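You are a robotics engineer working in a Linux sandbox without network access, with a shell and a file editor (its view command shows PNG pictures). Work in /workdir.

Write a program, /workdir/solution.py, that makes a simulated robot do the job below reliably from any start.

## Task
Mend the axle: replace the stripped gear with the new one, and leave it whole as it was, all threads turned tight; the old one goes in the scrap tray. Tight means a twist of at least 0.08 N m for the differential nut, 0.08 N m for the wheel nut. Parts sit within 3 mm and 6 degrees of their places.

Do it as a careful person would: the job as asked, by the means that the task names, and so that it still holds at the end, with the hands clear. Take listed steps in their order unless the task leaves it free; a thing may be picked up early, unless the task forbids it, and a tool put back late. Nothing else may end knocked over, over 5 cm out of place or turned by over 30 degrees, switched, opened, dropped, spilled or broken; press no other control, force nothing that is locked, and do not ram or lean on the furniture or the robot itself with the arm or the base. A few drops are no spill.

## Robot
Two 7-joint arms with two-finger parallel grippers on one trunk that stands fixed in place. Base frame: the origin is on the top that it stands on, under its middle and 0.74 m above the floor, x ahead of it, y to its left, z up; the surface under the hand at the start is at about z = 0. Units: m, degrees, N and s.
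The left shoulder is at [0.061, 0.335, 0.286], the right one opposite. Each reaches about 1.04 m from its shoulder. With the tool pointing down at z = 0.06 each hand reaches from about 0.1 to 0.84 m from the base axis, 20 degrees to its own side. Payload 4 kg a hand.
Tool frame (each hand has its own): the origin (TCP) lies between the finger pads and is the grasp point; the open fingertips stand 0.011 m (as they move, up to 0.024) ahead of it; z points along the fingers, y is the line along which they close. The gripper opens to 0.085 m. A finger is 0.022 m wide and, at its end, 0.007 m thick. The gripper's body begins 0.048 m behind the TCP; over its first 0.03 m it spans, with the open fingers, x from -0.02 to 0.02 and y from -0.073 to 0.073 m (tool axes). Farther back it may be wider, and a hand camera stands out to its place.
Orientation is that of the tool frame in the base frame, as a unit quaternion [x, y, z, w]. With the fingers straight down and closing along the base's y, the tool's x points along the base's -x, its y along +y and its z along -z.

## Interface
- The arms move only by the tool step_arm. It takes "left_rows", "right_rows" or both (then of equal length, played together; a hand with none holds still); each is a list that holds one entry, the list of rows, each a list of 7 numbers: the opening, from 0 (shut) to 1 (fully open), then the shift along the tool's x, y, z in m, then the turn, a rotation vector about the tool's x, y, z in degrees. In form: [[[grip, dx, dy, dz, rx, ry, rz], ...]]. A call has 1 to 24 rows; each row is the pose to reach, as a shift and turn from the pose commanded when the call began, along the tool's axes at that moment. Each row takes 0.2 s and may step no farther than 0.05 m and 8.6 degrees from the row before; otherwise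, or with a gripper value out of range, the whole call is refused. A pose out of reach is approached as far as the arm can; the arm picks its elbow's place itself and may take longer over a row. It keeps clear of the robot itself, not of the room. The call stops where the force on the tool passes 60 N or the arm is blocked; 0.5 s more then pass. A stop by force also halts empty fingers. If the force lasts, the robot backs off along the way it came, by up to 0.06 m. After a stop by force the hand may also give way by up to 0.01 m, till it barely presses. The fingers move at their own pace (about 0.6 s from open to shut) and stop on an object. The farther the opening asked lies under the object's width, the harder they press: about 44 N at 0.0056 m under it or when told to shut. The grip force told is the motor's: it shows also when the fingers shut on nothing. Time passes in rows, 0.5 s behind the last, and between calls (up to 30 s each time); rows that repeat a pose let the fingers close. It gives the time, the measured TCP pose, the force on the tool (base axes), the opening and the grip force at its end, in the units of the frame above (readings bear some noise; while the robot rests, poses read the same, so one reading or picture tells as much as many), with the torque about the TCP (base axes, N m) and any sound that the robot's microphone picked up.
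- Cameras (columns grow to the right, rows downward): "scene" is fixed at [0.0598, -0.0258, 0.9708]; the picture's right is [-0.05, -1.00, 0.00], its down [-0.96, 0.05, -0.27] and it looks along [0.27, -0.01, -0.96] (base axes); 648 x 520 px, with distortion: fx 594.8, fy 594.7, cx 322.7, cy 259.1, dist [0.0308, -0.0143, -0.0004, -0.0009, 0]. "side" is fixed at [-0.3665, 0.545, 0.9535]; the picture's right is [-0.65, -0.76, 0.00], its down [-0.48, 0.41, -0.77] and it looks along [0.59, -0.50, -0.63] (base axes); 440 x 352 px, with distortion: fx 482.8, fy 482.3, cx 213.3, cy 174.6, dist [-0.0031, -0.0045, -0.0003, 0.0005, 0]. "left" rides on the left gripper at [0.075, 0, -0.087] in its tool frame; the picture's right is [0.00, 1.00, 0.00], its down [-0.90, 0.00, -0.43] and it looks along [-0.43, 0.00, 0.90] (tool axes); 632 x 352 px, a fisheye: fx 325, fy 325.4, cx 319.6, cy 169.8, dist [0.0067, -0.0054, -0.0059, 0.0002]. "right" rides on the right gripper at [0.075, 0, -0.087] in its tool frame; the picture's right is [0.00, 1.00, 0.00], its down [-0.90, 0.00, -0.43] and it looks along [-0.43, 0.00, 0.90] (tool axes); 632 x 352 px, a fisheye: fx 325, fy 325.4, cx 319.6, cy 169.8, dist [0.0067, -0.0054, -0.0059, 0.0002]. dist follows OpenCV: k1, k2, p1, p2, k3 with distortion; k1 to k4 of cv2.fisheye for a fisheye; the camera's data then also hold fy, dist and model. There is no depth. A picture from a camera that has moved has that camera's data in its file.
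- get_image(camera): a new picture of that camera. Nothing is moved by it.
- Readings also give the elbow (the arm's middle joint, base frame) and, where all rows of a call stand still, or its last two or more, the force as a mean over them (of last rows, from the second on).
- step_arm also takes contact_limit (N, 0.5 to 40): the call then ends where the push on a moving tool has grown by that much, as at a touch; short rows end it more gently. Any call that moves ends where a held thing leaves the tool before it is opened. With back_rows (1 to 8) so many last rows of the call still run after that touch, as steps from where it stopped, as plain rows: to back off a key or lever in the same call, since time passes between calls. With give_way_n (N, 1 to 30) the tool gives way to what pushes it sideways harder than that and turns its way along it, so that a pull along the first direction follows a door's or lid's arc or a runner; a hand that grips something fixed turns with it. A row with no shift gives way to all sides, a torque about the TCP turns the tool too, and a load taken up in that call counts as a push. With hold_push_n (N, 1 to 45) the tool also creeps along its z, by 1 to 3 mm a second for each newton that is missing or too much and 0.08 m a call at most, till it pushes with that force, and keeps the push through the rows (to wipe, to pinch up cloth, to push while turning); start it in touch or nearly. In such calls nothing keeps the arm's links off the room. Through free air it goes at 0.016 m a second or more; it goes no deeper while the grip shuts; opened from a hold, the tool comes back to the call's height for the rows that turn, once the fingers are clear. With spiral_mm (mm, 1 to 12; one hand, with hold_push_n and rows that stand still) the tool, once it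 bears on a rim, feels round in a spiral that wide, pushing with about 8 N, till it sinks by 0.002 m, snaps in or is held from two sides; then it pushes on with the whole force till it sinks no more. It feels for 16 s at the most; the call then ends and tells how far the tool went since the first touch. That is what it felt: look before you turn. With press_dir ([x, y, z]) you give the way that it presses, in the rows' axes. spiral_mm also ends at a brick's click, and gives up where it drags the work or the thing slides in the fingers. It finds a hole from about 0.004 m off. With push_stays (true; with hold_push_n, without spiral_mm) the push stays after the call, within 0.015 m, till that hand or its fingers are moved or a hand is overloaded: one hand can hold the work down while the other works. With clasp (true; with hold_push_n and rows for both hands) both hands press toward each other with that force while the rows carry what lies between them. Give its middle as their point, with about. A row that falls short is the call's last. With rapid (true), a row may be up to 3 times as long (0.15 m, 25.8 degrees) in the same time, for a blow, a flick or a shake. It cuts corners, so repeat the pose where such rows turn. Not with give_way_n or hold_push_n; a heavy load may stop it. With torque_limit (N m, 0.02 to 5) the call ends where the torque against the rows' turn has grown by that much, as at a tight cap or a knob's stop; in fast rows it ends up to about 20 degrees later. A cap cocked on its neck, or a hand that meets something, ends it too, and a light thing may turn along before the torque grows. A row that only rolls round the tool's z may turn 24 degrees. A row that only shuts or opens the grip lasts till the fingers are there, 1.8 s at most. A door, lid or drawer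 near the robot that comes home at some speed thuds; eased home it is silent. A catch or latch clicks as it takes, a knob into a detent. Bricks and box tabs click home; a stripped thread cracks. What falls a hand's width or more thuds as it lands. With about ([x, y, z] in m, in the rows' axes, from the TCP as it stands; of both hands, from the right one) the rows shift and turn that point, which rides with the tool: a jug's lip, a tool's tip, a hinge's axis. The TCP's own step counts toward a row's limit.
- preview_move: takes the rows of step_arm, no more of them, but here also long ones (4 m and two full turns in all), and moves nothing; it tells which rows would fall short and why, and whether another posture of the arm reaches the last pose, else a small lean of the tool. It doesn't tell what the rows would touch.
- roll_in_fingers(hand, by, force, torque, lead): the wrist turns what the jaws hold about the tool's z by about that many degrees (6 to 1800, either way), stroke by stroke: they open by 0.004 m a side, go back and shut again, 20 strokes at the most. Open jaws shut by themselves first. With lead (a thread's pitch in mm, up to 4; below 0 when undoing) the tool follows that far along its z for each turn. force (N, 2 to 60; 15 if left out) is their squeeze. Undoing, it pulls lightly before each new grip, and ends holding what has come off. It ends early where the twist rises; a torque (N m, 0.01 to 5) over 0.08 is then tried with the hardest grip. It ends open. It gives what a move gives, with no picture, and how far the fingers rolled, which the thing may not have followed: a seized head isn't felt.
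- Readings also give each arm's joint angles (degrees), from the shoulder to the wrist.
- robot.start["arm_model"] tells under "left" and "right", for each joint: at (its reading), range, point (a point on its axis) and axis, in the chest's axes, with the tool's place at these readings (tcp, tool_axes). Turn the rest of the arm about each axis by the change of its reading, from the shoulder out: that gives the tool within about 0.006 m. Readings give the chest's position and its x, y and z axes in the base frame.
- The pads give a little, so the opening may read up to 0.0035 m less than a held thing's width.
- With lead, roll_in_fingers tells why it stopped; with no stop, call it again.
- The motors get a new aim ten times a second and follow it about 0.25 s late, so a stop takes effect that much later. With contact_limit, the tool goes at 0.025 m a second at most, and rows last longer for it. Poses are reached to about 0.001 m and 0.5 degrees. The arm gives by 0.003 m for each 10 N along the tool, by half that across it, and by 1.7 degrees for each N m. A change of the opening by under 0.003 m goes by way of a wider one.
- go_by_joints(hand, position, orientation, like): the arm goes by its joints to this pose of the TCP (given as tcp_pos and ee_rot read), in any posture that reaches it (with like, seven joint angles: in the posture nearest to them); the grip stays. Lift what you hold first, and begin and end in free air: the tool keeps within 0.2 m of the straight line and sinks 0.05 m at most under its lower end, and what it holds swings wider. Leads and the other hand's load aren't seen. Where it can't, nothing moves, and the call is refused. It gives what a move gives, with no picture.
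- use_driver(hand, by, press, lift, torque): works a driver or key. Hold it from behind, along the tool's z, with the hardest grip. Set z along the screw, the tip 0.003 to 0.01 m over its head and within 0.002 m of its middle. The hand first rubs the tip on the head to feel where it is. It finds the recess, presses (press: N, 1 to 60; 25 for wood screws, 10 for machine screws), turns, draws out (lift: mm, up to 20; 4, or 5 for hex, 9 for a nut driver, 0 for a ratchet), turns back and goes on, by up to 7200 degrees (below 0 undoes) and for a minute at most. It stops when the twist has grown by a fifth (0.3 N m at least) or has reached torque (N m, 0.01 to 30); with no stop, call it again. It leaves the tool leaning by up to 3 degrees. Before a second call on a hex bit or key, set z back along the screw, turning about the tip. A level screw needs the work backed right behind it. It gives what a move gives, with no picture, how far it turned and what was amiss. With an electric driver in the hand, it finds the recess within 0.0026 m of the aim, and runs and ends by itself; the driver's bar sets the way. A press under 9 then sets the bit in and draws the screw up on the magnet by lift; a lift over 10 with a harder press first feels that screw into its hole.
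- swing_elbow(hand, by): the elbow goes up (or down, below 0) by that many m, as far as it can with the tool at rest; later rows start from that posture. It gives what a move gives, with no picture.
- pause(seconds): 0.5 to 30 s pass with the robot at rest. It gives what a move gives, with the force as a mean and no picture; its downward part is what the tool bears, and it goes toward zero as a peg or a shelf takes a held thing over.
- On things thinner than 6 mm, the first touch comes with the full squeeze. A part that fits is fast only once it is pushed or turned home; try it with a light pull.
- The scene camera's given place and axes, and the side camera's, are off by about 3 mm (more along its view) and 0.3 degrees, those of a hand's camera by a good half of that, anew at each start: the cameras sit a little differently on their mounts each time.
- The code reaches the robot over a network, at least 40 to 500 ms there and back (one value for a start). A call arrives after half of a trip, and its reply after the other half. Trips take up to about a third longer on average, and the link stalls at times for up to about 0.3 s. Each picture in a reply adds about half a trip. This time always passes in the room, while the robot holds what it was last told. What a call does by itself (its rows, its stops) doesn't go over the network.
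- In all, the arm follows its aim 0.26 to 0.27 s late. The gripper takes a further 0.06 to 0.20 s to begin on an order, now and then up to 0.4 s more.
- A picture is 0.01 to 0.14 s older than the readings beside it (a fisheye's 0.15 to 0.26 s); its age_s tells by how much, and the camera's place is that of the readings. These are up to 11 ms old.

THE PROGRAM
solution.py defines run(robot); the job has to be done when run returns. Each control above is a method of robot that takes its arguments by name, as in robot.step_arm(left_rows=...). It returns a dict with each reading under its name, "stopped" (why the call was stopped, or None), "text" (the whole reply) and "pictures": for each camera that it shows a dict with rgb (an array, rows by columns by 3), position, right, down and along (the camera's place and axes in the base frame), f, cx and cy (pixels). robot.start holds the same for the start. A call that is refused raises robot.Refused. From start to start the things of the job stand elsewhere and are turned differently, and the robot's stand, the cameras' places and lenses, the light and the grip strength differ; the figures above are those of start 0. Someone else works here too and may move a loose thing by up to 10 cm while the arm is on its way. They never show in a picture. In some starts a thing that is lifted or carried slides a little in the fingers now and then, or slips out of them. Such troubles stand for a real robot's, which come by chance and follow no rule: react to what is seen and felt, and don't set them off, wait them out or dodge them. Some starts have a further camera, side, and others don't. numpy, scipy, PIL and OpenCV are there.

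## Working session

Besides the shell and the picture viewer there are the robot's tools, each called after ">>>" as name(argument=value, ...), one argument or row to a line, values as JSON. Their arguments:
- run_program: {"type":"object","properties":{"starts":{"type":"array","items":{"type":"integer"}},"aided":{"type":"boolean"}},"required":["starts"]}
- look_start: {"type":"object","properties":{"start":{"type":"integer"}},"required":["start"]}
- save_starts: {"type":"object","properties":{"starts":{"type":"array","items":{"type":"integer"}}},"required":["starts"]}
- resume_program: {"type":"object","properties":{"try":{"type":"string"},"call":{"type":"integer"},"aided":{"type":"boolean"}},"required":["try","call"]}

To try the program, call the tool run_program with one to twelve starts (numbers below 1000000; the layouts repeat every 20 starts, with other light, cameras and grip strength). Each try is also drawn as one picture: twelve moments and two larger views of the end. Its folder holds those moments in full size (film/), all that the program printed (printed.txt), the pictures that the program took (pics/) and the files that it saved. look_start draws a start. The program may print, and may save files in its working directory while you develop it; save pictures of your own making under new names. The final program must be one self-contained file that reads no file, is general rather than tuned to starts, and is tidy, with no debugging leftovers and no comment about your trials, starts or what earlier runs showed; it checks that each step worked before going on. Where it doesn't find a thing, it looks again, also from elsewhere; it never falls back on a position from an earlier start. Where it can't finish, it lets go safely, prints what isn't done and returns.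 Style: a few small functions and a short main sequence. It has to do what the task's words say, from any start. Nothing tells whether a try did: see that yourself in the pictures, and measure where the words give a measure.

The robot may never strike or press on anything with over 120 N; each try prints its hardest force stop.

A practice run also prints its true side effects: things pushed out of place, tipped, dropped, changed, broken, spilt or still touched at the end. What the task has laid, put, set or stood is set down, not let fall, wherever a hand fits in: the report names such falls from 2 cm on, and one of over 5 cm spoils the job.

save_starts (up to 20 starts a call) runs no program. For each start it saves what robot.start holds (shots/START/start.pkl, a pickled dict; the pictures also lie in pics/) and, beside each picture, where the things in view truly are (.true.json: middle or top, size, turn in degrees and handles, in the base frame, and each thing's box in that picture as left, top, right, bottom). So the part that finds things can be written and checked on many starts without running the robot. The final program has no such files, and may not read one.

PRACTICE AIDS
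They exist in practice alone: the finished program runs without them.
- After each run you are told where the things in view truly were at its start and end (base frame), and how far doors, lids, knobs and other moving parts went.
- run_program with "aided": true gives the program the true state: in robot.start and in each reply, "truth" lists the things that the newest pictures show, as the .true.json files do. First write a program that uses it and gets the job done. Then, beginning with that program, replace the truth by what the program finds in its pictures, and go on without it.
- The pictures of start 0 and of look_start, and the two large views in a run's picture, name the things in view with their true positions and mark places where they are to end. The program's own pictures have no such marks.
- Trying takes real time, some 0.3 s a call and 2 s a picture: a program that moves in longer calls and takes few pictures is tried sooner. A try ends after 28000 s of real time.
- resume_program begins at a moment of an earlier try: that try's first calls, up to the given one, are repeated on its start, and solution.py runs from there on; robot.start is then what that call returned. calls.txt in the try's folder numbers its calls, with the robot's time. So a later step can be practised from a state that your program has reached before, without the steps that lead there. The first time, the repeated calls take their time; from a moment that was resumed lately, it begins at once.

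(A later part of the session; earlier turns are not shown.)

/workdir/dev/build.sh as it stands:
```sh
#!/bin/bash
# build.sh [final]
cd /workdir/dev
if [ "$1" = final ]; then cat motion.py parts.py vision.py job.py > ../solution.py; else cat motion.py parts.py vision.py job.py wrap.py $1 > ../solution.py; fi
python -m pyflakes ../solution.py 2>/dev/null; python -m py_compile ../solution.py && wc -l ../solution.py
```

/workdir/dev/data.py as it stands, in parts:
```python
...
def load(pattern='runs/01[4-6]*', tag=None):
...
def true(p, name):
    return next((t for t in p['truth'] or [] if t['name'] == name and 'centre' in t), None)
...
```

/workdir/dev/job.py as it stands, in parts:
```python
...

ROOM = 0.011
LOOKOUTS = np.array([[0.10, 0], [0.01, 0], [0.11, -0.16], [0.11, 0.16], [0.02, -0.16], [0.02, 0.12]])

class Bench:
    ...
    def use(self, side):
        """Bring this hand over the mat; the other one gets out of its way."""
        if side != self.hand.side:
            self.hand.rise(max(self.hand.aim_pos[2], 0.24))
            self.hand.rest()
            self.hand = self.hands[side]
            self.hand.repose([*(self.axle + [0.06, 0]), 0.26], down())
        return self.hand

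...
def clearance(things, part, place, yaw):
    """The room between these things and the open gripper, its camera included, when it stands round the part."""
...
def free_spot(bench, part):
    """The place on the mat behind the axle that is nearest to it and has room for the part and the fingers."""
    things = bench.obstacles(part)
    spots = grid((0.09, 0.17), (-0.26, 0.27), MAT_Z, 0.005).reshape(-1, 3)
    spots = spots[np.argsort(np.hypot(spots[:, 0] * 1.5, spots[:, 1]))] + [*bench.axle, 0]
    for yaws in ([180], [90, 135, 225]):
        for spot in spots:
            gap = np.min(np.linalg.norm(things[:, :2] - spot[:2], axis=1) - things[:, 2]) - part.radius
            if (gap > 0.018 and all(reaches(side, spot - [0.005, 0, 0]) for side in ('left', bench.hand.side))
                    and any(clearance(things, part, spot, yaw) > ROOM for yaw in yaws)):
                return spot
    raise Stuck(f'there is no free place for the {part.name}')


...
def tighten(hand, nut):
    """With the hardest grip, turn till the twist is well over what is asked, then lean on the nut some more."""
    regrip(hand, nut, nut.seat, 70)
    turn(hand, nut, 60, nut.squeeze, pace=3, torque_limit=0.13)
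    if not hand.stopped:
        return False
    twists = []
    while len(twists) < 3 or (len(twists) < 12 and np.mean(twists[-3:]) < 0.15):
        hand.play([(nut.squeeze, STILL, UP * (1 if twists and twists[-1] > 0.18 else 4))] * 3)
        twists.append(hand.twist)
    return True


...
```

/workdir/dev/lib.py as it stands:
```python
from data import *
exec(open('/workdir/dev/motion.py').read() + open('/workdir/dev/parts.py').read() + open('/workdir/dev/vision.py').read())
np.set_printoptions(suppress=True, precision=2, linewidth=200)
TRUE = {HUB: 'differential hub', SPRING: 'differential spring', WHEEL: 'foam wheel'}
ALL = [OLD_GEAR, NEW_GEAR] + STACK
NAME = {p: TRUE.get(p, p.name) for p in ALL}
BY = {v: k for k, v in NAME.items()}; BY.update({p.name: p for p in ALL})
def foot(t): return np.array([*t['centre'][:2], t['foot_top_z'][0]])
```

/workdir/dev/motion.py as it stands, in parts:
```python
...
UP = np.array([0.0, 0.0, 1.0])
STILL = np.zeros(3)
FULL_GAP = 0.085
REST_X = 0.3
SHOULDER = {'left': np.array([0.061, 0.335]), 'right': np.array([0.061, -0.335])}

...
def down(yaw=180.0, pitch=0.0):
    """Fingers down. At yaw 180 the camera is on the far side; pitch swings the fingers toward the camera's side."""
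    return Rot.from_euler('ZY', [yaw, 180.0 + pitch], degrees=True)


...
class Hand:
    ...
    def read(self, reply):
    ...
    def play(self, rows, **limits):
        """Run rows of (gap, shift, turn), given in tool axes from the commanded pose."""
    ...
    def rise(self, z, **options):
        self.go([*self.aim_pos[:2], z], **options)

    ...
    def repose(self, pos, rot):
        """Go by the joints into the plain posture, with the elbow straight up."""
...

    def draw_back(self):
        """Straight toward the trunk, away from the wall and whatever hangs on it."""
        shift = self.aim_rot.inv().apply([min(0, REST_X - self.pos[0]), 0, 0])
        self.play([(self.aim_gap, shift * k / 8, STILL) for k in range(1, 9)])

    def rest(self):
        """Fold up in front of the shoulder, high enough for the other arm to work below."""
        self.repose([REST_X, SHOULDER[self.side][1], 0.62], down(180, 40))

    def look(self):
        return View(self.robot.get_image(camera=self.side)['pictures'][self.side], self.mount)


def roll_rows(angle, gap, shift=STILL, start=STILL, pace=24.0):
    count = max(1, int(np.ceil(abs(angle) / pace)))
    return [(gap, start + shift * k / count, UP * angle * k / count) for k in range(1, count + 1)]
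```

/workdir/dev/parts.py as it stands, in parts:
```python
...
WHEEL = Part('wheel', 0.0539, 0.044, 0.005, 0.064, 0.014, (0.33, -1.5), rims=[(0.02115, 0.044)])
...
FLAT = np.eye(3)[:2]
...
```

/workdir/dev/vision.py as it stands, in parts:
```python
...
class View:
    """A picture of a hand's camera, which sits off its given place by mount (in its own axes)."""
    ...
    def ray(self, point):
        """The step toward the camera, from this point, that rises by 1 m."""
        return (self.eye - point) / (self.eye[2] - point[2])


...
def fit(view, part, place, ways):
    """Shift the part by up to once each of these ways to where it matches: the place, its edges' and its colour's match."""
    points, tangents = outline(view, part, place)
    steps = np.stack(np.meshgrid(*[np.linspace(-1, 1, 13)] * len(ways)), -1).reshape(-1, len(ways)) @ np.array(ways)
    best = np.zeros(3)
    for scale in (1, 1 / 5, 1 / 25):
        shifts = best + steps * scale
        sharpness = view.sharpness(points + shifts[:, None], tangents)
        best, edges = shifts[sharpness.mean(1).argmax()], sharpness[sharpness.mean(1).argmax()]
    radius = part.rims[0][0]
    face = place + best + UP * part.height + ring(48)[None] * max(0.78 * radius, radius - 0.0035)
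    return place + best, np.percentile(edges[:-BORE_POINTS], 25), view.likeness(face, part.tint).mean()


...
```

```bash
cd /workdir/runs; for s in 11 13 14; do echo "#### $s"; grep -E '====|!!|CAL|REFUSED|wall' 022_start$s/log.txt | tr '\n' ';' | sed 's/  */ /g'; echo; done; grep -A75 '==== put_on differential nut' 022_start11/log.txt | sed 's/ J\[[^]]*\] ey[-0-9.]*//' | cut -c1-170
```

```text
#### 11
 CAL right [283.21 -9.97] [-0.75 0.06 -1.03]; CAL left [283.25 -10.18] [-0.58 -0.16 1.84];==== park wheel nut;==== park wheel;==== park differential nut;==== park spring;==== park thrust bearing;==== park hub;==== scrap stripped gear;==== put_on new gear;==== put_on hub;==== put_on thrust bearing;==== put_on spring;==== put_on differential nut;==== put_on wheel;==== put_on wheel nut;wall 1045;
#### 13
 CAL right [283.34 -10.06] [-1.23 1.02 -1.85]; CAL left [283.61 -10.35] [ 0. -0.59 -1.34];==== park wheel nut;==== park wheel;==== park differential nut;==== park spring;==== park thrust bearing;==== park hub;==== scrap stripped gear;==== put_on new gear;==== put_on hub;==== put_on thrust bearing;==== put_on spring;==== put_on differential nut; !! confirm missed differential nut; !! fetch missed differential nut; !! fetch missed differential nut;==== put_on wheel;==== put_on wheel nut;wall 1021;
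#### 14
 CAL right [230.43 -8.49] [ 1.54 -2.31 -3.71]; CAL left [232.26 -9.53] [ 1.45 0.27 -1.35];==== park wheel nut;==== park wheel;==== park differential nut;==== park spring;==== park thrust bearing;==== park hub;==== scrap stripped gear;==== put_on new gear; !! confirm missed new gear; !! put_on missed new gear;==== put_on hub;==== put_on thrust bearing;==== put_on spring;==== put_on differential nut;==== put_on wheel;==== put_on wheel nut;wall 1120;
==== put_on differential nut
272 t509 fetch/travel/go L [374.3 -65.9 168.2] yaw180 tl[0. 0.] F[-0.5, -0.7, 0.0] Mz-0.01 g37.2/0  
273 t509 fetch/look PIC left differential nut
        fit differential nut [374.6 -65.    2. ] by [-0.7 -0.3  0. ] edge 0.37 colour 0.96
274 t510 fetch/pick_up/travel/go L [373.9 -65.7 168.3] yaw180 tl[-0.  -0.1] F[0.3, 0.3, -0.4] Mz-0.01 g37.2/0  
275 t512 fetch/pick_up/go L [374.1 -64.2  60.3] yaw180 tl[0. 0.] F[-1.1, -0.3, -0.7] Mz0.01 g37.2/0  
276 t512 fetch/pick_up/look PIC left differential nut
        fit differential nut [374.2 -65.4   2. ] by [-0.4 -0.4  0. ] edge 0.44 colour 0.87
277 t513 fetch/pick_up/grip/reach/go L [374.1 -65.3  36.9] yaw180 tl[0. 0.] F[0.3, 0.3, 0.3] Mz0.0 g37.2/0  
278 t514 fetch/pick_up/grip/reach/go L [374.  -65.5  38.1] yaw180 tl[-0.  -0.1] F[0.2, -0.6, 0.6] Mz0.01 g37.2/0  
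279 t515 fetch/pick_up/grip/go L [373.3 -66.1  28.9] yaw180 tl[0. 0.] F[-0.4, 0.0, -0.2] Mz-0.01 g37.2/0  
280 t516 fetch/pick_up/grip/reach/go L [373.8 -66.4  29.3] yaw180 tl[0. 0.] F[0.5, 0.5, 0.1] Mz-0.02 g37.2/0  
281 t517 fetch/pick_up/grip/reach/go L [374.8 -65.3  29. ] yaw180 tl[0. 0.] F[0.0, 0.9, 0.3] Mz-0.04 g37.2/0  
282 t519 fetch/pick_up/grip/set_gap L [374.8 -65.3  28.9] yaw180 tl[0. 0.] F[-0.3, -0.2, -0.2] Mz0.0 g19.4/37  
283 t520 fetch/pick_up/rise/go L [375. -65.  48.] yaw180 tl[-0.  -0.1] F[0.2, -0.5, 0.1] Mz-0.03 g19.4/37  
284 t521 put_on/travel/rise/go L [375.  -65.7 169.2] yaw180 tl[-0.  -0.1] F[-0.6, 0.3, -0.7] Mz0.01 g19.4/37  
285 t524 put_on/travel/go L [374.3 -65.2 167.9] yaw-81 tl[-0.1 -0.2] F[-0.5, -0.1, 1.2] Mz0.03 g19.4/36  
286 t525 put_on/travel/go L [281.7  -9.7 168.3] yaw-81 tl[-0.1  0.1] F[0.3, 0.3, -0.2] Mz0.0 g19.4/37  
287 t525 put_on/held_offset/look PIC left differential nut
        T differential nut [0.282, -0.011, 0.148] yaw -67.0 tilt 0 [0.144, 0.153]
        fit differential nut [282.1 -11.9 141.9] by [ 0.3 -1.6 -0. ] edge 0.38 colour 0.79
288 t526 put_on/slide_down/reach/go L [282.2  -8.3 151.2] yaw-81 tl[-0.1  0.1] F[-0.3, -0.1, -0.8] Mz-0.01 g19.4/37  
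289 t527 put_on/slide_down/reach/go L [283.3  -9.6 150.4] yaw-81 tl[-0.1  0.1] F[-0.1, 0.1, -1.2] Mz0.01 g19.4/37  
290 t528 put_on/slide_down/reach/go L [283.2  -9.6 150.4] yaw-81 tl[-0.1  0.1] F[0.5, 0.2, 0.1] Mz-0.01 g19.4/37  
291 t529 put_on/slide_down/reach/go L [283.1  -8.3 150.3] yaw-81 tl[-0.1  0.1] F[0.1, -0.3, -0.7] Mz0.05 g19.4/36  
292 t532 put_on/slide_down/go L [282.6  -8.9 125.5] yaw-81 tl[-0.1  0.1] F[0.9, 0.6, 0.4] Mz-0.03 g19.4/37 row 9 (left hand): TOUCH 
293 t541 put_on/screw_down/turn L [282.3  -9.4 124.4] yaw-33 tl[-0.1  0.1] F[-2.3, -2.1, 2.9] Mz-0.05 g19.4/36  
294 t542 put_on/screw_down/rise/go L [282.3  -9.4 124.4] yaw-33 tl[-0.1  0.1] F[-0.7, -3.7, -6.0] Mz0.03 g19.4/37  
295 t548 put_on/screw_down/regrip L [283.7 -10.6 125.6] yaw-81 tl[-0.1  0.1] F[0.0, -0.6, 0.1] Mz-0.02 g37.3/0  
296 t554 put_on/screw_down/turn L [283.3 -10.1 124.6] yaw-34 tl[-0.1  0. ] F[-3.4, 1.2, -0.4] Mz0.03 g19.6/17  
297 t560 put_on/screw_down/regrip L [283.3  -9.8 126.1] yaw-81 tl[-0.2  0.1] F[-0.6, -0.6, -0.1] Mz0.0 g37.5/0  
298 t565 put_on/screw_down/turn L [282.9  -9.7 124.9] yaw-34 tl[-0.3 -0. ] F[-4.5, 4.9, 0.2] Mz0.02 g19.7/18  
299 t571 put_on/screw_down/regrip L [283.3  -9.8 124.4] yaw-81 tl[0.2 0.1] F[0.1, -0.6, 0.4] Mz0.03 g37.6/0  
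300 t576 put_on/screw_down/turn L [283.2 -10.1 123.1] yaw-33 tl[-0.2  0.2] F[-3.7, 1.4, 0.2] Mz0.01 g19.6/20  
301 t582 put_on/screw_down/regrip L [283.2 -10.5 123.6] yaw-81 tl[0.3 0. ] F[0.4, -0.1, 0.8] Mz0.0 g37.4/0  
302 t588 put_on/screw_down/turn L [283.3 -10.1 122.2] yaw-34 tl[-0.2  0.2] F[-1.7, 0.9, 0.6] Mz-0.01 g19.5/21  
303 t593 put_on/screw_down/regrip L [283.7 -10.  122.3] yaw-81 tl[-0.1  0.1] F[0.1, 0.0, 0.2] Mz0.0 g37.9/0  
304 t598 put_on/screw_down/turn L [283.  -10.  121.2] yaw-33 tl[-0.2  0.2] F[-1.6, 0.1, -0.1] Mz-0.01 g19.2/21  
305 t604 put_on/screw_down/regrip L [283.3 -10.1 120. ] yaw-81 tl[0.1 0.1] F[0.6, -0.2, 0.0] Mz-0.02 g37.6/0  
306 t608 put_on/screw_down/turn L [282.9 -10.  119.9] yaw60 tl[ 0.2 -0.1] F[-3.7, -1.3, -0.6] Mz-0.01 g19.8/21  
307 t613 put_on/screw_down/regrip L [283.2 -10.5 120.8] yaw-81 tl[0.1 0.2] F[0.1, -0.6, 0.3] Mz0.04 g37.7/0  
308 t616 put_on/screw_down/turn L [283.  -10.  120.6] yaw-135 tl[-0.2  0.2] F[-0.1, 2.2, 0.3] Mz-0.04 g19.8/21 row 12 (left hand): the torque grew by the amount asked 
309 t618 put_on/screw_down/tighten/regrip L [283.4 -11.2 120.1] yaw-167 tl[-0.3 -0. ] F[-0.1, 0.2, -1.3] Mz-0.01 g37.9/0  
310 t621 put_on/screw_down/tighten/turn L [282.8 -10.3 119.9] yaw-174 tl[-0.3  0.4] F[-0.1, 1.5, 0.2] Mz-0.1 g19.6/36 row 4 (left hand): the torque grew by the amount ask
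311 t622 put_on/screw_down/tighten L [282.7 -10.3 119.9] yaw-177 tl[-0.1  0.6] F[0.0, -0.3, 0.3] Mz0.03 g19.6/37  
312 t623 put_on/screw_down/tighten L [282.7 -10.2 119.9] yaw179 tl[-0.2  0.7] F[-0.6, 0.5, 0.9] Mz0.02 g19.6/37  
313 t624 put_on/screw_down/tighten L [282.5 -10.2 119.9] yaw175 tl[-0.1  0.6] F[-0.2, 3.4, 1.0] Mz0.15 g19.6/37  
314 t626 put_on/screw_down/tighten L [282.5 -10.  119.8] yaw171 tl[-0.1  0.4] F[1.1, 1.8, 0.4] Mz0.13 g19.6/37  
315 t627 put_on/screw_down/tighten L [282.5 -10.  119.8] yaw167 tl[-0.4  0.5] F[0.5, 2.4, 0.4] Mz0.16 g19.6/37  
316 t628 put_on/screw_down/tighten L [282.4 -10.1 119.8] yaw163 tl[-0.3  0.9] F[0.2, 2.9, -0.5] Mz0.23 g19.6/36  
317 t630 put_on/let_go/set_gap L [282.6 -10.7 119.9] yaw162 tl[-0.3  0.4] F[0.2, 0.0, -0.8] Mz-0.01 g37.6/0  
318 t631 put_on/go L [282.4 -11.7 168.4] yaw162 tl[-0.3  0.4] F[0.3, 0.5, 0.4] Mz0.0 g37.6/0  
319 t631 put_on/look PIC left differential nut
        T differential nut [0.283, -0.01, 0.098] yaw -68.0 tilt 0 [0.094, 0.103]
        fit differential nut [283.3 -10.2  92.6] by [  0.    0.  -12.4] edge 0.38 colour 0.74
==== put_on wheel
320 t633 fetch/travel/go L [372.9  55.3 166.7] yaw-180 tl[-0.   0.1] F[-0.5, 0.1, 0.1] Mz0.01 g72.4/0  
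321 t633 fetch/look PIC left wheel
        fit wheel [373.4  54.7   2. ] by [-0.4  0.9  0. ] edge 0.82 colour 0.94
322 t634 fetch/pick_up/travel/go L [373.7  54.8 167.1] yaw180 tl[0.1 0.1] F[-0.7, 0.1, 0.4] Mz-0.03 g72.4/0  
323 t636 fetch/pick_up/go L [372.1  55.   95.9] yaw180 tl[0.  0.1] F[0.0, -0.9, 0.1] Mz0.0 g72.4/0  
324 t636 fetch/pick_up/look PIC left wheel
        fit wheel [373.   54.3   2. ] by [-0.4 -0.4  0. ] edge 0.81 colour 0.79
325 t637 fetch/pick_up/grip/reach/go L [372.1  54.9  65.6] yaw180 tl[0.  0.1] F[1.0, 0.1, 0.1] Mz0.0 g72.4/0  
326 t638 fetch/pick_up/grip/reach/go L [373.2  54.9  65.7] yaw180 tl[0.  0.1] F[-0.2, 0.5, 0.0] Mz0.02 g72.4/0  
327 t640 fetch/pick_up/grip/go L [373.8  54.9  36.5] yaw180 tl[0.  0.1] F[-0.9, 0.1, 1.3] Mz0.04 g72.4/0  
328 t641 fetch/pick_up/grip/reach/go L [372.5  54.7  36.2] yaw180 tl[0.  0.1] F[0.5, 0.4, 0.3] Mz0.01 g72.4/0  
329 t643 fetch/pick_up/grip/set_gap L [372.6  54.6  36.5] yaw180 tl[0.1 0.1] F[-0.3, 0.9, 0.3] Mz-0.01 g54.2/36  
330 t644 fetch/pick_up/rise/go L [373.   54.8  57.2] yaw180 tl[0.1 0. ] F[0.3, 0.3, -1.2] Mz0.01 g54.2/36  
331 t645 put_on/travel/rise/go L [372.   56.1 167.4] yaw180 tl[0.1 0.1] F[0.2, 0.4, -0.8] Mz0.01 g53.7/35  
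332 t647 put_on/travel/go L [283.8 -11.8 168.9] yaw180 tl[0.  0.1] F[-0.1, 0.2, 0.1] Mz0.0 g53.7/36  
333 t647 put_on/held_offset/look PIC left wheel
        T foam wheel [0.284, -0.012, 0.157] yaw -83.0 tilt 0 [0.135, 0.179]
        fit wheel [283.1 -11.8 134.8] by [-1.  0.  0.] edge 0.74 colour 0.87
334 t648 put_on/slide_down/reach/go L [284.1 -10.3 158.4] yaw180 tl[0. 0.] F[0.1, -0.3, -0.7] Mz0.01 g53.7/35  
335 t649 put_on/slide_down/reach/go L [283.9 -11.2 158.4] yaw180 tl[0.1 0.1] F[0.4, -0.1, -0.3] Mz-0.01 g53.7/36  
```

```bash
cd /workdir/dev; python - <<'E'
s=open('vision.py').read()
old=s[s.index("    steps = np.stack(np.meshgrid(*[np.linspace(-1, 1, 13)]"):s.index("        shifts = best + steps * scale")]
new='''    shares = [np.linspace(-1, 1, 2 * int(np.linalg.norm(way) / 0.0005) + 3) for way in ways]
    steps = np.stack(np.meshgrid(*shares), -1).reshape(-1, len(ways)) @ np.array(ways)
    best = np.zeros(3)
    for scale in (1, 1 / 5):
'''
s=s.replace(old,new)
open('vision.py','w').write(s)
E
cat > t17.py <<'E'
from lib import *
import sys,time
by={}
for p in load(sys.argv[1], tag=''):
    if 'calibrate' in p['who']: by.setdefault((p['run'],p['cam']),[]).append(p)
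for k,ps in by.items():
    if len(ps)<2: continue
    t=foot(true(ps[0],'foam wheel')); seen=[];views=[];es=[]
    t0=time.time()
    for p in ps[:2]:
        v=View(p['pic'],np.zeros(3)); views.append(v)
        place,e,c=fit(v,WHEEL,np.array([*p['axle'],WHEEL.seat]),FLAT*0.012)
        r=fit(v, WHEEL, place, [*FLAT * 0.001, v.ray(place + UP * WHEEL.height) * 0.008]); seen.append(r[0]); es+=[e,c,r[1]]
    ax=np.mean(seen,0)[:2]
    ms=[v.axes@([*ax,WHEEL.seat]-pl) for v,pl in zip(views,seen)]
    print(k,(ax-t[:2])*1e3, ms[0]*1e3, ms[1]*1e3, np.array(es), round(time.time()-t0,2))
E
python t17.py 'runs/022*'; grep -B12 -A22 'confirm missed' ../runs/022_start14/log.txt | sed 's/ J\[[^]]*\] ey[-0-9.]*//' | cut -c1-150
```

```text
('022_start11', 'right') [0.19 0.05] [-0.74  0.05 -1.1 ] [-0.75  0.05 -1.09] [0.83 0.79 0.85 0.88 0.83 0.88] 0.84
('022_start11', 'left') [ 0.27 -0.2 ] [-0.58 -0.11  1.63] [-0.59 -0.21  1.85] [0.77 0.8  0.8  0.78 0.92 0.81] 0.88
('022_start13', 'right') [ 0.33 -0.03] [-1.23  0.88 -1.55] [-1.23  1.16 -2.15] [0.76 0.74 0.81 0.77 0.89 0.83] 0.91
('022_start13', 'left') [ 0.62 -0.37] [-0.02 -0.59 -1.41] [-0.01 -0.6  -1.4 ] [0.8  0.73 0.8  0.8  0.96 0.81] 0.92
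('022_start14', 'right') [-0.33  0.16] [ 1.36 -0.02 -2.34] [ 1.35  0.13 -2.7 ] [0.81 0.81 0.87 0.8  0.87 0.88] 0.69
('022_start14', 'left') [-0.77  0.47] [ 1.45  0.35 -1.51] [ 1.44  0.15 -1.14] [0.79 0.79 0.8  0.79 0.91 0.81] 0.72
('022_start23', 'right') [0.32 0.31] [ 0.21 -2.4   0.91] [ 0.19 -2.48  1.05] [0.76 0.65 0.79 0.77 0.89 0.79] 0.72
('022_start3', 'right') [-0.12 -0.68] [ 1.4  -0.12 -5.47] [ 1.4  -0.29 -5.09] [0.58 0.79 0.76 0.63 0.89 0.77] 0.73
('022_start5', 'right') [0.7  0.44] [-0.19  0.15 -4.22] [-0.19  0.28 -4.53] [0.67 0.84 0.86 0.67 0.89 0.88] 0.71
('022_start5', 'left') [ 0.77 -0.43] [2.14 1.31 1.32] [2.15 1.16 1.65] [0.82 0.82 0.83 0.82 0.93 0.84] 0.78
        T new gear [0.228, -0.01, 0.15] yaw -90.0 tilt 0 [0.146, 0.154]
        fit new gear [229.8 -10.  146.2] by [-0.6  0.   0. ] edge 0.30 colour 0.79
197 t391 put_on/slide_down/reach/go R [231.6  -9.1 146.4] yaw180 tl[0.  0.1] F[-0.3, 0.3, 0.6] Mz0.0 g49.1/41  
198 t392 put_on/slide_down/reach/go R [231.6  -8.9 146.7] yaw180 tl[0.  0.1] F[0.3, 0.6, -0.3] Mz-0.02 g49.1/41  
199 t393 put_on/slide_down/reach/go R [230.6  -8.  146.8] yaw180 tl[0.  0.1] F[0.4, 0.6, -0.8] Mz-0.02 g49.1/41  
200 t394 put_on/slide_down/go R [231.2  -7.9 139.4] yaw180 tl[0.  0.1] F[0.3, -0.1, 1.4] Mz-0.01 g49.1/41 row 4 (right hand): TOUCH 
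201 t403 put_on/slide_down R [236.1 -10.2  74.3] yaw-180 tl[0.1 0.2] F[0.0, 0.0, -0.1] Mz-0.02 g49.1/41 row 2 (right hand): it sank and bears again, o
202 t404 put_on/let_go/set_gap R [236.1 -10.2  74.2] yaw-180 tl[0.1 0.2] F[-0.2, 0.1, 1.0] Mz0.0 g67.1/0  
203 t406 put_on/go R [229.   -7.3 167.4] yaw-180 tl[0.1 0.2] F[-0.5, 0.1, -0.3] Mz0.0 g67.1/0  
204 t406 put_on/look PIC right new gear
        T new gear [0.233, -0.01, 0.056] yaw -90.0 tilt 0 [0.052, 0.06]
        fit new gear [230.4  -8.5  39.4] by [  0.    0.  -44.6] edge 0.10 colour 0.90
   !! confirm missed new gear
   !! put_on missed new gear
205 t407 fetch/hand_for/use/rise/go R [227.1  -8.  239.5] yaw180 tl[0.5 0.1] F[0.1, -0.3, 0.9] Mz0.02 g67.1/0  
206 t412 fetch/hand_for/use/rest/repose R [ 300.  -335.4  620.6] yaw180 tl[36.7  0.1] F[0.3, 0.3, 0.7] Mz-0.02 g67.1/0  
207 t415 fetch/hand_for/use/repose L [292.2  -9.6 259.7] yaw-180 tl[-0.   0.1] F[-0.4, 0.4, -0.9] Mz0.01 g67.0/0  
208 t417 fetch/travel/go L [230.8  -8.9 168.1] yaw180 tl[-0.1 -0.2] F[-0.3, -0.1, 0.0] Mz0.02 g67.0/0  
209 t417 fetch/look PIC left new gear
        fit new gear [232.3  -9.5  50.9] by [  0.    0.  -33.1] edge 0.52 colour 0.93
210 t418 fetch/take_off/grip/reach/go L [229.1  -9.1  78.9] yaw180 tl[-0.1 -0.2] F[0.1, 0.0, 0.0] Mz0.02 g67.0/0  
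211 t419 fetch/take_off/grip/reach/go L [232.4  -9.7  81.2] yaw180 tl[-0.1 -0.3] F[-0.1, -0.5, 0.2] Mz0.02 g67.0/0  
212 t420 fetch/take_off/grip/go L [234.5 -10.3  75.3] yaw180 tl[-0.1 -0.2] F[-0.8, 0.6, -0.2] Mz-0.01 g67.0/0  
213 t421 fetch/take_off/grip/reach/go L [233.5 -10.4  75.3] yaw180 tl[-0.1 -0.3] F[0.8, 0.2, 0.4] Mz0.0 g67.0/0  
214 t422 fetch/take_off/grip/reach/go L [233.6 -10.3  75.4] yaw180 tl[-0.1 -0.3] F[0.2, -0.5, -0.1] Mz-0.02 g67.0/0  
215 t423 fetch/take_off/grip/reach/go L [233.6  -9.4  74.3] yaw180 tl[-0.1 -0.2] F[0.1, 0.2, 0.3] Mz0.02 g67.0/0  
216 t424 fetch/take_off/grip/reach/go L [233.6  -9.4  74.4] yaw180 tl[-0.1 -0.2] F[0.7, 0.9, 0.5] Mz-0.01 g67.0/0  
217 t424 fetch/take_off/grip/reach/go L [233.6  -9.4  74.4] yaw180 tl[-0.1 -0.2] F[0.3, -0.7, -1.2] Mz0.03 g67.0/0  
218 t426 fetch/take_off/grip/set_gap L [232.5  -9.7  74.1] yaw180 tl[-0.2 -0.3] F[-2.5, -0.2, 0.8] Mz0.04 g48.9/41  
219 t427 fetch/take_off/lift_off/rise/go L [232.3  -9.6  78.9] yaw180 tl[-0.1 -0.3] F[-0.9, -0.4, 0.5] Mz0.02 g48.9/42  
220 t430 fetch/take_off/lift_off/rise/go L [232.8  -9.5 168.7] yaw180 tl[-0.1 -0.3] F[0.0, 0.1, 0.0] Mz0.01 g48.9/42  
221 t430 put_on/travel/go L [232.6  -9.9 167.4] yaw-180 tl[-0.1  0.3] F[-0.3, 0.8, 0.0] Mz0.0 g48.9/42  
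222 t430 put_on/held_offset/look PIC left new gear
        T new gear [0.234, -0.01, 0.149] yaw -89.0 tilt 2 [0.145, 0.154]
        fit new gear [233.1  -9.9 145.1] by [ 0.6  0.  -0. ] edge 0.28 colour 0.85
```

```bash
cd /workdir/dev; python - <<'E'
s=open('motion.py').read()
old=s[s.index("    def draw_back(self):"):s.index("    def look(self):")]
new='''    def draw_back(self):
        """Straight toward the trunk, away from the wall and whatever hangs on it."""
        shift = self.aim_rot.inv().apply([min(0, READY_X - self.pos[0]), 0, 0])
        self.play([(self.aim_gap, shift * k / 8, STILL) for k in range(1, 9)])

    def ready(self):
        """In front of the shoulder, upper arm upright: going through here keeps the elbow from swinging out."""
        self.repose([READY_X, 0.9 * SHOULDER[self.side][1], 0.36], down())

    def rest(self):
        """Fold up, high enough for the other arm to work below."""
        self.ready()
        self.repose([READY_X - 0.06, SHOULDER[self.side][1], 0.62], down(180, 40))

'''
s=s.replace(old,new).replace("REST_X = 0.3\n","READY_X = 0.36\n")
open('motion.py','w').write(s)
s=open('job.py').read()
s=s.replace("""            self.hand.rise(max(self.hand.aim_pos[2], 0.24))
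            self.hand.rest()
            self.hand = self.hands[side]
            self.hand.repose([*(self.axle + [0.06, 0]), 0.26], down())
""","""            self.hand.rise(max(self.hand.aim_pos[2], 0.28))
            self.hand.rest()
            self.hand = self.hands[side]
            self.hand.ready()
            self.hand.repose([*(self.axle + [0.06, 0]), 0.28], down())
""")
s=s.replace("ROOM = 0.011\n","ROOM = 0.008\n").replace("clearance(things, part, spot, yaw) > ROOM for","clearance(things, part, spot, yaw) > ROOM + 0.003 for")
s=s.replace("""        twists.append(hand.twist)
    return True
""","""        twists.append(hand.twist)
    return np.mean(twists[-4:]) > 0.1
""")
open('job.py','w').write(s)
E
./build.sh; grep -h 'screw_down/tighten' ../runs/022_start1[134]/log.txt | awk '{print $1,$3}' >/dev/null; for s in 11 13 14; do grep 'screw_down/tighten' ../runs/022_start$s/log.txt | sed -E 's/^ *([0-9]+).*tighten([a-z_/]*) .*yaw(-?[0-9]+).*Mz([-0-9.]+) g[0-9.]+\/([0-9]+).*/\2:\3:\4/' | tr '\n' ' '; echo; grep 'T .* nut' ../runs/022_start$s/log.txt | tail -5; done
```

```text
862 ../solution.py
/regrip:-167:-0.01 /turn:-174:-0.1 :-177:0.03 :179:0.02 :175:0.15 :171:0.13 :167:0.16 :163:0.23 /regrip:-167:0.01 /turn:-174:-0.03 :-178:0.02 :178:0.03 :175:0.16 :171:0.14 :167:0.17 
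        T differential nut [0.374, -0.065, 0.007] yaw -167.0 tilt 0 [0.002, 0.011]
        T differential nut [0.282, -0.011, 0.148] yaw -67.0 tilt 0 [0.144, 0.153]
        T differential nut [0.283, -0.01, 0.098] yaw -68.0 tilt 0 [0.094, 0.103]
        T wheel nut [0.284, -0.009, 0.149] yaw -68.0 tilt 0 [0.142, 0.155]
        T wheel nut [0.283, -0.01, 0.115] yaw -68.0 tilt 0 [0.109, 0.121]
/regrip:-167:0.02 /turn:-174:-0.07 :-178:0.01 :178:0.04 :174:0.14 :170:0.17 :166:0.23 /regrip:-167:-0.02 /turn:-173:-0.03 :-177:-0.04 :179:0.0 :175:0.09 :171:0.11 :167:0.23 :166:0.23 
        T differential nut [0.374, -0.122, 0.007] yaw -167.0 tilt 0 [0.002, 0.011]
        T differential nut [0.284, -0.011, 0.147] yaw -68.0 tilt 0 [0.142, 0.151]
        T differential nut [0.283, -0.01, 0.098] yaw -69.0 tilt 0 [0.094, 0.103]
        T wheel nut [0.283, -0.009, 0.148] yaw -68.0 tilt 0 [0.142, 0.154]
        T wheel nut [0.283, -0.01, 0.115] yaw -69.0 tilt 0 [0.109, 0.121]
/regrip:-173:0.03 /turn:176:-0.11 :172:0.13 :168:0.14 :164:0.19 /regrip:-173:0.01 /turn:177:-0.03 :174:0.05 :169:0.01 :166:0.1 :162:0.19 :161:0.23 
        T differential nut [0.32, -0.06, 0.007] yaw -161.0 tilt 0 [0.002, 0.011]
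        T differential nut [0.233, -0.008, 0.145] yaw -69.0 tilt 0 [0.141, 0.15]
        T differential nut [0.233, -0.01, 0.098] yaw -68.0 tilt 0 [0.094, 0.103]
        T wheel nut [0.234, -0.011, 0.147] yaw -70.0 tilt 1 [0.141, 0.153]
        T wheel nut [0.233, -0.01, 0.115] yaw -71.0 tilt 0 [0.109, 0.121]
```

>>> run_program(
  starts=[3,5,23,0,9,18,19,24,21,26,12,36],
  aided=true,
)

```text
start 3: the program ran to its end; ended at 905 s after 421 calls; force stops 0; side effects: none; picture: runs/023_start3/film.png
truly, at the start (base frame, m): new gear middle [0.148, 0.205, 0.019], turned -90.0 degrees; foam wheel middle [0.133, 0.04, 0.086], turned -90.0 degrees; wheel nut middle [0.133, 0.04, 0.115], turned -90.0 degrees; stripped gear middle [0.133, 0.04, 0.056], turned -90.0 degrees; scrap tray top [0.167, -0.138, 0.006], turned 59.0 degrees; leaflet middle [0.433, 0.013, 0.133], turned -91.0 degrees; leaflet middle [0.439, 0.66, 0.133], turned -90.0 degrees; drive cup middle [0.233, 0.47, 0.015], turned -90.0 degrees; belt pulley middle [0.233, 0.535, 0.009], turned -90.0 degrees; small bearing carrier middle [0.16, 0.43, 0.008], turned -90.0 degrees; small bearing carrier middle [0.16, 0.485, 0.008], turned -90.0 degrees
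truly, at the end (base frame, m): new gear middle [0.133, 0.04, 0.056], turned -90.0 degrees; foam wheel middle [0.133, 0.04, 0.086], turned -90.0 degrees; wheel nut middle [0.133, 0.04, 0.115], turned -43.0 degrees; stripped gear middle [0.168, -0.139, 0.01], turned -120.0 degrees; scrap tray top [0.167, -0.138, 0.006], turned 59.0 degrees; scrap tray middle [0.167, -0.138, 0.013], turned -121.0 degrees; leaflet middle [0.433, 0.013, 0.133], turned -91.0 degrees
The axle is mended.

start 5: the program ran to its end; ended at 833 s after 455 calls; force stops 0; side effects: none; picture: runs/023_start5/film.png
truly, at the start (base frame, m): new gear middle [0.298, 0.205, 0.019], turned -90.0 degrees; foam wheel middle [0.283, 0.04, 0.086], turned -90.0 degrees; wheel nut middle [0.283, 0.04, 0.115], turned -90.0 degrees; stripped gear middle [0.283, 0.04, 0.056], turned -90.0 degrees; scrap tray top [0.262, -0.096, 0.006], turned 80.0 degrees; leaflet middle [0.592, 0.067, 0.133], turned -89.0 degrees; drive cup middle [0.383, 0.47, 0.015], turned -90.0 degrees; scrap tray middle [0.262, -0.096, 0.013], turned -100.0 degrees; small bearing carrier middle [0.31, 0.43, 0.008], turned -90.0 degrees; small bearing carrier middle [0.31, 0.485, 0.008], turned -90.0 degrees; belt pulley middle [0.383, 0.535, 0.009], turned -90.0 degrees; upper gear case middle [0.228, 0.459, 0.013], turned -90.0 degrees; large bearing carrier middle [0.318, 0.54, 0.008], turned -90.0 degrees
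truly, at the end (base frame, m): new gear middle [0.283, 0.04, 0.056], turned -91.0 degrees; foam wheel middle [0.283, 0.04, 0.086], turned -90.0 degrees; wheel nut middle [0.283, 0.04, 0.115], turned -68.0 degrees; stripped gear middle [0.263, -0.097, 0.01], turned -99.0 degrees; scrap tray top [0.262, -0.096, 0.006], turned 80.0 degrees; scrap tray middle [0.262, -0.096, 0.013], turned -100.0 degrees; leaflet middle [0.592, 0.067, 0.133], turned -89.0 degrees
The axle is mended.

start 23: the program ran to its end; ended at 4382 s after 2012 calls; force stops 0; side effects: none; picture: runs/023_start23/film.png
truly, at the start (base frame, m): new gear middle [0.148, 0.205, 0.019], turned -90.0 degrees; foam wheel middle [0.133, 0.04, 0.086], turned -90.0 degrees; wheel nut middle [0.133, 0.04, 0.115], turned -90.0 degrees; stripped gear middle [0.133, 0.04, 0.056], turned -90.0 degrees; scrap tray top [0.167, -0.138, 0.006], turned 59.0 degrees; leaflet middle [0.433, 0.013, 0.133], turned -90.0 degrees; leaflet middle [0.438, 0.66, 0.133], turned -90.0 degrees; drive cup middle [0.233, 0.47, 0.015], turned -90.0 degrees; belt pulley middle [0.233, 0.535, 0.009], turned -90.0 degrees; scrap tray middle [0.167, -0.138, 0.013], turned -121.0 degrees; small bearing carrier middle [0.16, 0.43, 0.008], turned -90.0 degrees; small bearing carrier middle [0.16, 0.485, 0.008], turned -90.0 degrees
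truly, at the end (base frame, m): new gear middle [0.133, 0.04, 0.056], turned -96.0 degrees; differential hub middle [0.133, 0.04, 0.068], turned -90.0 degrees; thrust bearing middle [0.133, 0.04, 0.079], turned -90.0 degrees; differential spring middle [0.133, 0.041, 0.088], turned -90.0 degrees; foam wheel middle [0.223, -0.025, 0.024], turned -90.0 degrees; differential nut middle [0.133, 0.04, 0.098], turned -92.0 degrees; wheel nut middle [0.224, 0.04, 0.008], turned -169.0 degrees; stripped gear middle [0.165, -0.136, 0.01], turned -120.0 degrees; scrap tray top [0.167, -0.138, 0.006], turned 59.0 degrees; scrap tray middle [0.167, -0.138, 0.013], turned -121.0 degrees; leaflet middle [0.433, 0.013, 0.133], turned -90.0 degrees
Stopped: too many tries with the differential nut. Not done: put_on differential nut, put_on wheel, put_on wheel nut

start 0: the program ran to its end; ended at 758 s after 406 calls; force stops 0; side effects: none; picture: runs/023_start0/film.png
truly, at the start (base frame, m): new gear middle [0.298, 0.155, 0.019], turned -90.0 degrees; foam wheel middle [0.283, -0.01, 0.086], turned -90.0 degrees; wheel nut middle [0.283, -0.01, 0.115], turned -90.0 degrees; stripped gear middle [0.283, -0.01, 0.056], turned -90.0 degrees; scrap tray top [0.268, -0.173, 0.006], turned 103.0 degrees; leaflet middle [0.588, -0.041, 0.133], turned -89.0 degrees; scrap tray middle [0.268, -0.173, 0.013], turned -77.0 degrees
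truly, at the end (base frame, m): new gear middle [0.283, -0.01, 0.056], turned -90.0 degrees; foam wheel middle [0.283, -0.01, 0.086], turned -90.0 degrees; wheel nut middle [0.283, -0.01, 0.115], turned -66.0 degrees; stripped gear middle [0.269, -0.173, 0.01], turned -77.0 degrees; scrap tray top [0.268, -0.173, 0.006], turned 103.0 degrees; scrap tray middle [0.268, -0.173, 0.013], turned -77.0 degrees; leaflet middle [0.588, -0.041, 0.133], turned -89.0 degrees
The axle is mended.

start 9: the program ran to its end; ended at 924 s after 449 calls; force stops 0; side effects: none; picture: runs/023_start9/film.png
truly, at the start (base frame, m): new gear middle [0.348, 0.205, 0.019], turned -90.0 degrees; foam wheel middle [0.333, 0.04, 0.086], turned -90.0 degrees; wheel nut middle [0.333, 0.04, 0.115], turned -90.0 degrees; stripped gear middle [0.333, 0.04, 0.056], turned -90.0 degrees; scrap tray top [0.419, -0.063, 0.006], turned 73.0 degrees; scrap tray middle [0.419, -0.063, 0.013], turned -107.0 degrees; leaflet middle [0.639, 0.068, 0.133], turned -93.0 degrees; small bearing carrier middle [0.36, 0.43, 0.008], turned -90.0 degrees
truly, at the end (base frame, m): new gear middle [0.333, 0.04, 0.056], turned -90.0 degrees; foam wheel middle [0.333, 0.04, 0.086], turned -89.0 degrees; wheel nut middle [0.333, 0.04, 0.115], turned -63.0 degrees; stripped gear middle [0.418, -0.064, 0.01], turned -107.0 degrees; scrap tray top [0.419, -0.063, 0.006], turned 73.0 degrees; scrap tray middle [0.419, -0.063, 0.013], turned -107.0 degrees; leaflet middle [0.639, 0.068, 0.133], turned -93.0 degrees
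The axle is mended.

start 18: the program ran to its end; ended at 816 s after 392 calls; force stops 0; side effects: none; picture: runs/023_start18/film.png
truly, at the start (base frame, m): new gear middle [0.298, 0.155, 0.019], turned -90.0 degrees; foam wheel middle [0.283, -0.01, 0.086], turned -90.0 degrees; wheel nut middle [0.283, -0.01, 0.115], turned -90.0 degrees; stripped gear middle [0.283, -0.01, 0.056], turned -90.0 degrees; scrap tray top [0.391, -0.111, 0.006], turned 72.0 degrees; scrap tray middle [0.391, -0.111, 0.013], turned -108.0 degrees; leaflet middle [0.592, 0.002, 0.133], turned -89.0 degrees; small bearing carrier middle [0.31, 0.38, 0.008], turned -90.0 degrees; drive cup middle [0.383, 0.42, 0.015], turned -90.0 degrees; upper gear case middle [0.228, 0.409, 0.013], turned -90.0 degrees; small bearing carrier middle [0.31, 0.435, 0.008], turned -90.0 degrees
truly, at the end (base frame, m): new gear middle [0.283, -0.01, 0.056], turned -90.0 degrees; foam wheel middle [0.283, -0.01, 0.086], turned -83.0 degrees; wheel nut middle [0.283, -0.01, 0.115], turned -71.0 degrees; stripped gear middle [0.392, -0.112, 0.01], turned -108.0 degrees; scrap tray top [0.391, -0.111, 0.006], turned 72.0 degrees; scrap tray middle [0.391, -0.111, 0.013], turned -108.0 degrees; leaflet middle [0.592, 0.002, 0.133], turned -89.0 degrees
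The axle is mended.

start 19: the program ran to its end; ended at 4475 s after 2007 calls; force stops 0; side effects: none; picture: runs/023_start19/film.png
truly, at the start (base frame, m): new gear middle [0.148, 0.205, 0.019], turned -90.0 degrees; foam wheel middle [0.133, 0.04, 0.086], turned -90.0 degrees; wheel nut middle [0.133, 0.04, 0.115], turned -90.0 degrees; stripped gear middle [0.133, 0.04, 0.056], turned -90.0 degrees; scrap tray top [0.206, -0.125, 0.006], turned 54.0 degrees; leaflet middle [0.442, 0.018, 0.133], turned -90.0 degrees; scrap tray middle [0.206, -0.125, 0.013], turned -126.0 degrees; drive cup middle [0.233, 0.47, 0.015], turned -90.0 degrees; small bearing carrier middle [0.16, 0.43, 0.008], turned -90.0 degrees; belt pulley middle [0.233, 0.535, 0.009], turned -90.0 degrees; small bearing carrier middle [0.16, 0.485, 0.008], turned -90.0 degrees
truly, at the end (base frame, m): new gear middle [0.133, 0.04, 0.056], turned -90.0 degrees; differential hub middle [0.133, 0.04, 0.068], turned -91.0 degrees; thrust bearing middle [0.133, 0.04, 0.079], turned -89.0 degrees; differential spring middle [0.133, 0.04, 0.088], turned -96.0 degrees; foam wheel middle [0.223, 0.104, 0.024], turned -90.0 degrees; differential nut middle [0.133, 0.04, 0.098], turned -3.0 degrees; wheel nut middle [0.223, 0.04, 0.008], turned -126.0 degrees; stripped gear middle [0.205, -0.125, 0.01], turned -127.0 degrees; scrap tray top [0.206, -0.125, 0.006], turned 54.0 degrees; scrap tray middle [0.206, -0.125, 0.013], turned -126.0 degrees; leaflet middle [0.442, 0.018, 0.133], turned -90.0 degrees
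Stopped: too many tries with the differential nut. Not done: put_on differential nut, put_on wheel, put_on wheel nut

start 24: the program ran to its end; ended at 174 s after 72 calls; force stops 2, the hardest at 75 N; side effects: axle wheel is still touched; picture: runs/023_start24/film.png
truly, at the start (base frame, m): new gear middle [0.298, 0.205, 0.019], turned -90.0 degrees; foam wheel middle [0.283, 0.04, 0.086], turned -90.0 degrees; wheel nut middle [0.283, 0.04, 0.115], turned -90.0 degrees; stripped gear middle [0.283, 0.04, 0.056], turned -90.0 degrees; scrap tray top [0.256, -0.088, 0.006], turned 76.0 degrees; scrap tray middle [0.256, -0.088, 0.013], turned -104.0 degrees; leaflet middle [0.581, 0.093, 0.133], turned -90.0 degrees
truly, at the end (base frame, m): new gear middle [0.298, 0.205, 0.019], turned -90.0 degrees; foam wheel middle [0.282, 0.042, 0.104], turned -90.0 degrees; wheel nut middle [0.373, 0.04, 0.008], turned -169.0 degrees; stripped gear middle [0.283, 0.04, 0.056], turned -90.0 degrees; scrap tray top [0.256, -0.088, 0.006], turned 76.0 degrees; scrap tray middle [0.256, -0.088, 0.013], turned -104.0 degrees; leaflet middle [0.581, 0.093, 0.133], turned -90.0 degrees; small bearing carrier middle [0.31, 0.43, 0.008], turned -90.0 degrees; upper gear case middle [0.228, 0.459, 0.013], turned -90.0 degrees
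Stopped: the left hand did not get to [0.284 0.041 0.168]. Not done: park wheel, park differential nut, park spring, park thrust bearing, park hub, scrap stripped gear, put_on new gear, put_on hub, put_on thrust bearing, put_on spring, put_on differential nut, put_on wheel, put_on wheel nut
The hand could not withdraw: Stuck('the left hand did not get to [0.282 0.042 0.168]')

start 21: the program ran to its end; ended at 862 s after 410 calls; force stops 0; side effects: none; picture: runs/023_start21/film.png
truly, at the start (base frame, m): new gear middle [0.248, 0.155, 0.019], turned -90.0 degrees; foam wheel middle [0.233, -0.01, 0.086], turned -90.0 degrees; wheel nut middle [0.233, -0.01, 0.115], turned -90.0 degrees; stripped gear middle [0.233, -0.01, 0.056], turned -90.0 degrees; scrap tray top [0.34, -0.116, 0.006], turned 128.0 degrees; scrap tray middle [0.34, -0.116, 0.013], turned -52.0 degrees; leaflet middle [0.539, 0.021, 0.133], turned -92.0 degrees; small bearing carrier middle [0.26, 0.38, 0.008], turned -90.0 degrees
truly, at the end (base frame, m): new gear middle [0.233, -0.01, 0.056], turned -89.0 degrees; foam wheel middle [0.233, -0.01, 0.086], turned -90.0 degrees; wheel nut middle [0.233, -0.01, 0.115], turned -40.0 degrees; stripped gear middle [0.338, -0.116, 0.01], turned -52.0 degrees; scrap tray top [0.34, -0.116, 0.006], turned 128.0 degrees; scrap tray middle [0.34, -0.116, 0.013], turned -52.0 degrees; leaflet middle [0.539, 0.021, 0.133], turned -92.0 degrees
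The axle is mended.

start 26: the program ran to its end; ended at 798 s after 405 calls; force stops 0; side effects: none; picture: runs/023_start26/film.png
truly, at the start (base frame, m): new gear middle [0.248, 0.205, 0.019], turned -90.0 degrees; foam wheel middle [0.233, 0.04, 0.086], turned -90.0 degrees; wheel nut middle [0.233, 0.04, 0.115], turned -90.0 degrees; stripped gear middle [0.233, 0.04, 0.056], turned -90.0 degrees; scrap tray top [0.225, -0.096, 0.006], turned 94.0 degrees; leaflet middle [0.541, 0.03, 0.133], turned -88.0 degrees; drive cup middle [0.333, 0.47, 0.015], turned -90.0 degrees; small bearing carrier middle [0.26, 0.43, 0.008], turned -90.0 degrees; belt pulley middle [0.333, 0.535, 0.009], turned -90.0 degrees; scrap tray middle [0.225, -0.096, 0.013], turned -86.0 degrees; leaflet middle [0.539, 0.66, 0.133], turned -90.0 degrees; small bearing carrier middle [0.26, 0.485, 0.008], turned -90.0 degrees; large bearing carrier middle [0.268, 0.54, 0.008], turned -90.0 degrees; upper gear case middle [0.178, 0.459, 0.013], turned -90.0 degrees
truly, at the end (base frame, m): new gear middle [0.233, 0.04, 0.056], turned -89.0 degrees; foam wheel middle [0.233, 0.04, 0.086], turned -90.0 degrees; wheel nut middle [0.233, 0.04, 0.115], turned -71.0 degrees; stripped gear middle [0.226, -0.097, 0.01], turned -86.0 degrees; scrap tray top [0.225, -0.096, 0.006], turned 94.0 degrees; scrap tray middle [0.225, -0.096, 0.013], turned -86.0 degrees; leaflet middle [0.541, 0.03, 0.133], turned -88.0 degrees
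The axle is mended.

start 12: the program ran to its end; ended at 895 s after 428 calls; force stops 0; side effects: none; picture: runs/023_start12/film.png
truly, at the start (base frame, m): new gear middle [0.248, 0.205, 0.019], turned -90.0 degrees; foam wheel middle [0.233, 0.04, 0.086], turned -90.0 degrees; wheel nut middle [0.233, 0.04, 0.115], turned -90.0 degrees; stripped gear middle [0.233, 0.04, 0.056], turned -90.0 degrees; scrap tray top [0.289, -0.168, 0.006], turned 55.0 degrees; leaflet middle [0.537, 0.038, 0.133], turned -91.0 degrees; scrap tray middle [0.289, -0.168, 0.013], turned -125.0 degrees; drive cup middle [0.333, 0.47, 0.015], turned -90.0 degrees; small bearing carrier middle [0.26, 0.43, 0.008], turned -90.0 degrees; small bearing carrier middle [0.26, 0.485, 0.008], turned -90.0 degrees; belt pulley middle [0.333, 0.535, 0.009], turned -90.0 degrees; upper gear case middle [0.178, 0.459, 0.013], turned -90.0 degrees; large bearing carrier middle [0.268, 0.54, 0.008], turned -90.0 degrees
truly, at the end (base frame, m): new gear middle [0.233, 0.04, 0.056], turned -82.0 degrees; foam wheel middle [0.233, 0.04, 0.086], turned -89.0 degrees; wheel nut middle [0.233, 0.04, 0.115], turned -71.0 degrees; stripped gear middle [0.29, -0.168, 0.01], turned -126.0 degrees; scrap tray top [0.289, -0.168, 0.006], turned 55.0 degrees; scrap tray middle [0.289, -0.168, 0.013], turned -125.0 degrees; leaflet middle [0.537, 0.038, 0.133], turned -91.0 degrees
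The axle is mended.

start 36: the program ran to its end; ended at 861 s after 439 calls; force stops 0; side effects: none; picture: runs/023_start36/film.png
truly, at the start (base frame, m): new gear middle [0.248, 0.205, 0.019], turned -90.0 degrees; foam wheel middle [0.233, 0.04, 0.086], turned -90.0 degrees; wheel nut middle [0.233, 0.04, 0.115], turned -90.0 degrees; stripped gear middle [0.233, 0.04, 0.056], turned -90.0 degrees; scrap tray top [0.273, -0.1, 0.006], turned 56.0 degrees; leaflet middle [0.541, 0.062, 0.133], turned -88.0 degrees; scrap tray middle [0.273, -0.1, 0.013], turned -124.0 degrees; drive cup middle [0.333, 0.47, 0.015], turned -90.0 degrees; leaflet middle [0.539, 0.66, 0.133], turned -90.0 degrees; belt pulley middle [0.333, 0.535, 0.009], turned -90.0 degrees; small bearing carrier middle [0.26, 0.43, 0.008], turned -90.0 degrees; small bearing carrier middle [0.26, 0.485, 0.008], turned -90.0 degrees; large bearing carrier middle [0.268, 0.54, 0.008], turned -90.0 degrees; upper gear case middle [0.178, 0.459, 0.013], turned -90.0 degrees
truly, at the end (base frame, m): new gear middle [0.233, 0.04, 0.056], turned -90.0 degrees; foam wheel middle [0.233, 0.04, 0.086], turned -90.0 degrees; wheel nut middle [0.233, 0.04, 0.115], turned -73.0 degrees; stripped gear middle [0.273, -0.1, 0.01], turned -123.0 degrees; scrap tray top [0.273, -0.1, 0.006], turned 56.0 degrees; scrap tray middle [0.273, -0.1, 0.013], turned -124.0 degrees; leaflet middle [0.541, 0.062, 0.133], turned -88.0 degrees
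The axle is mended.
```

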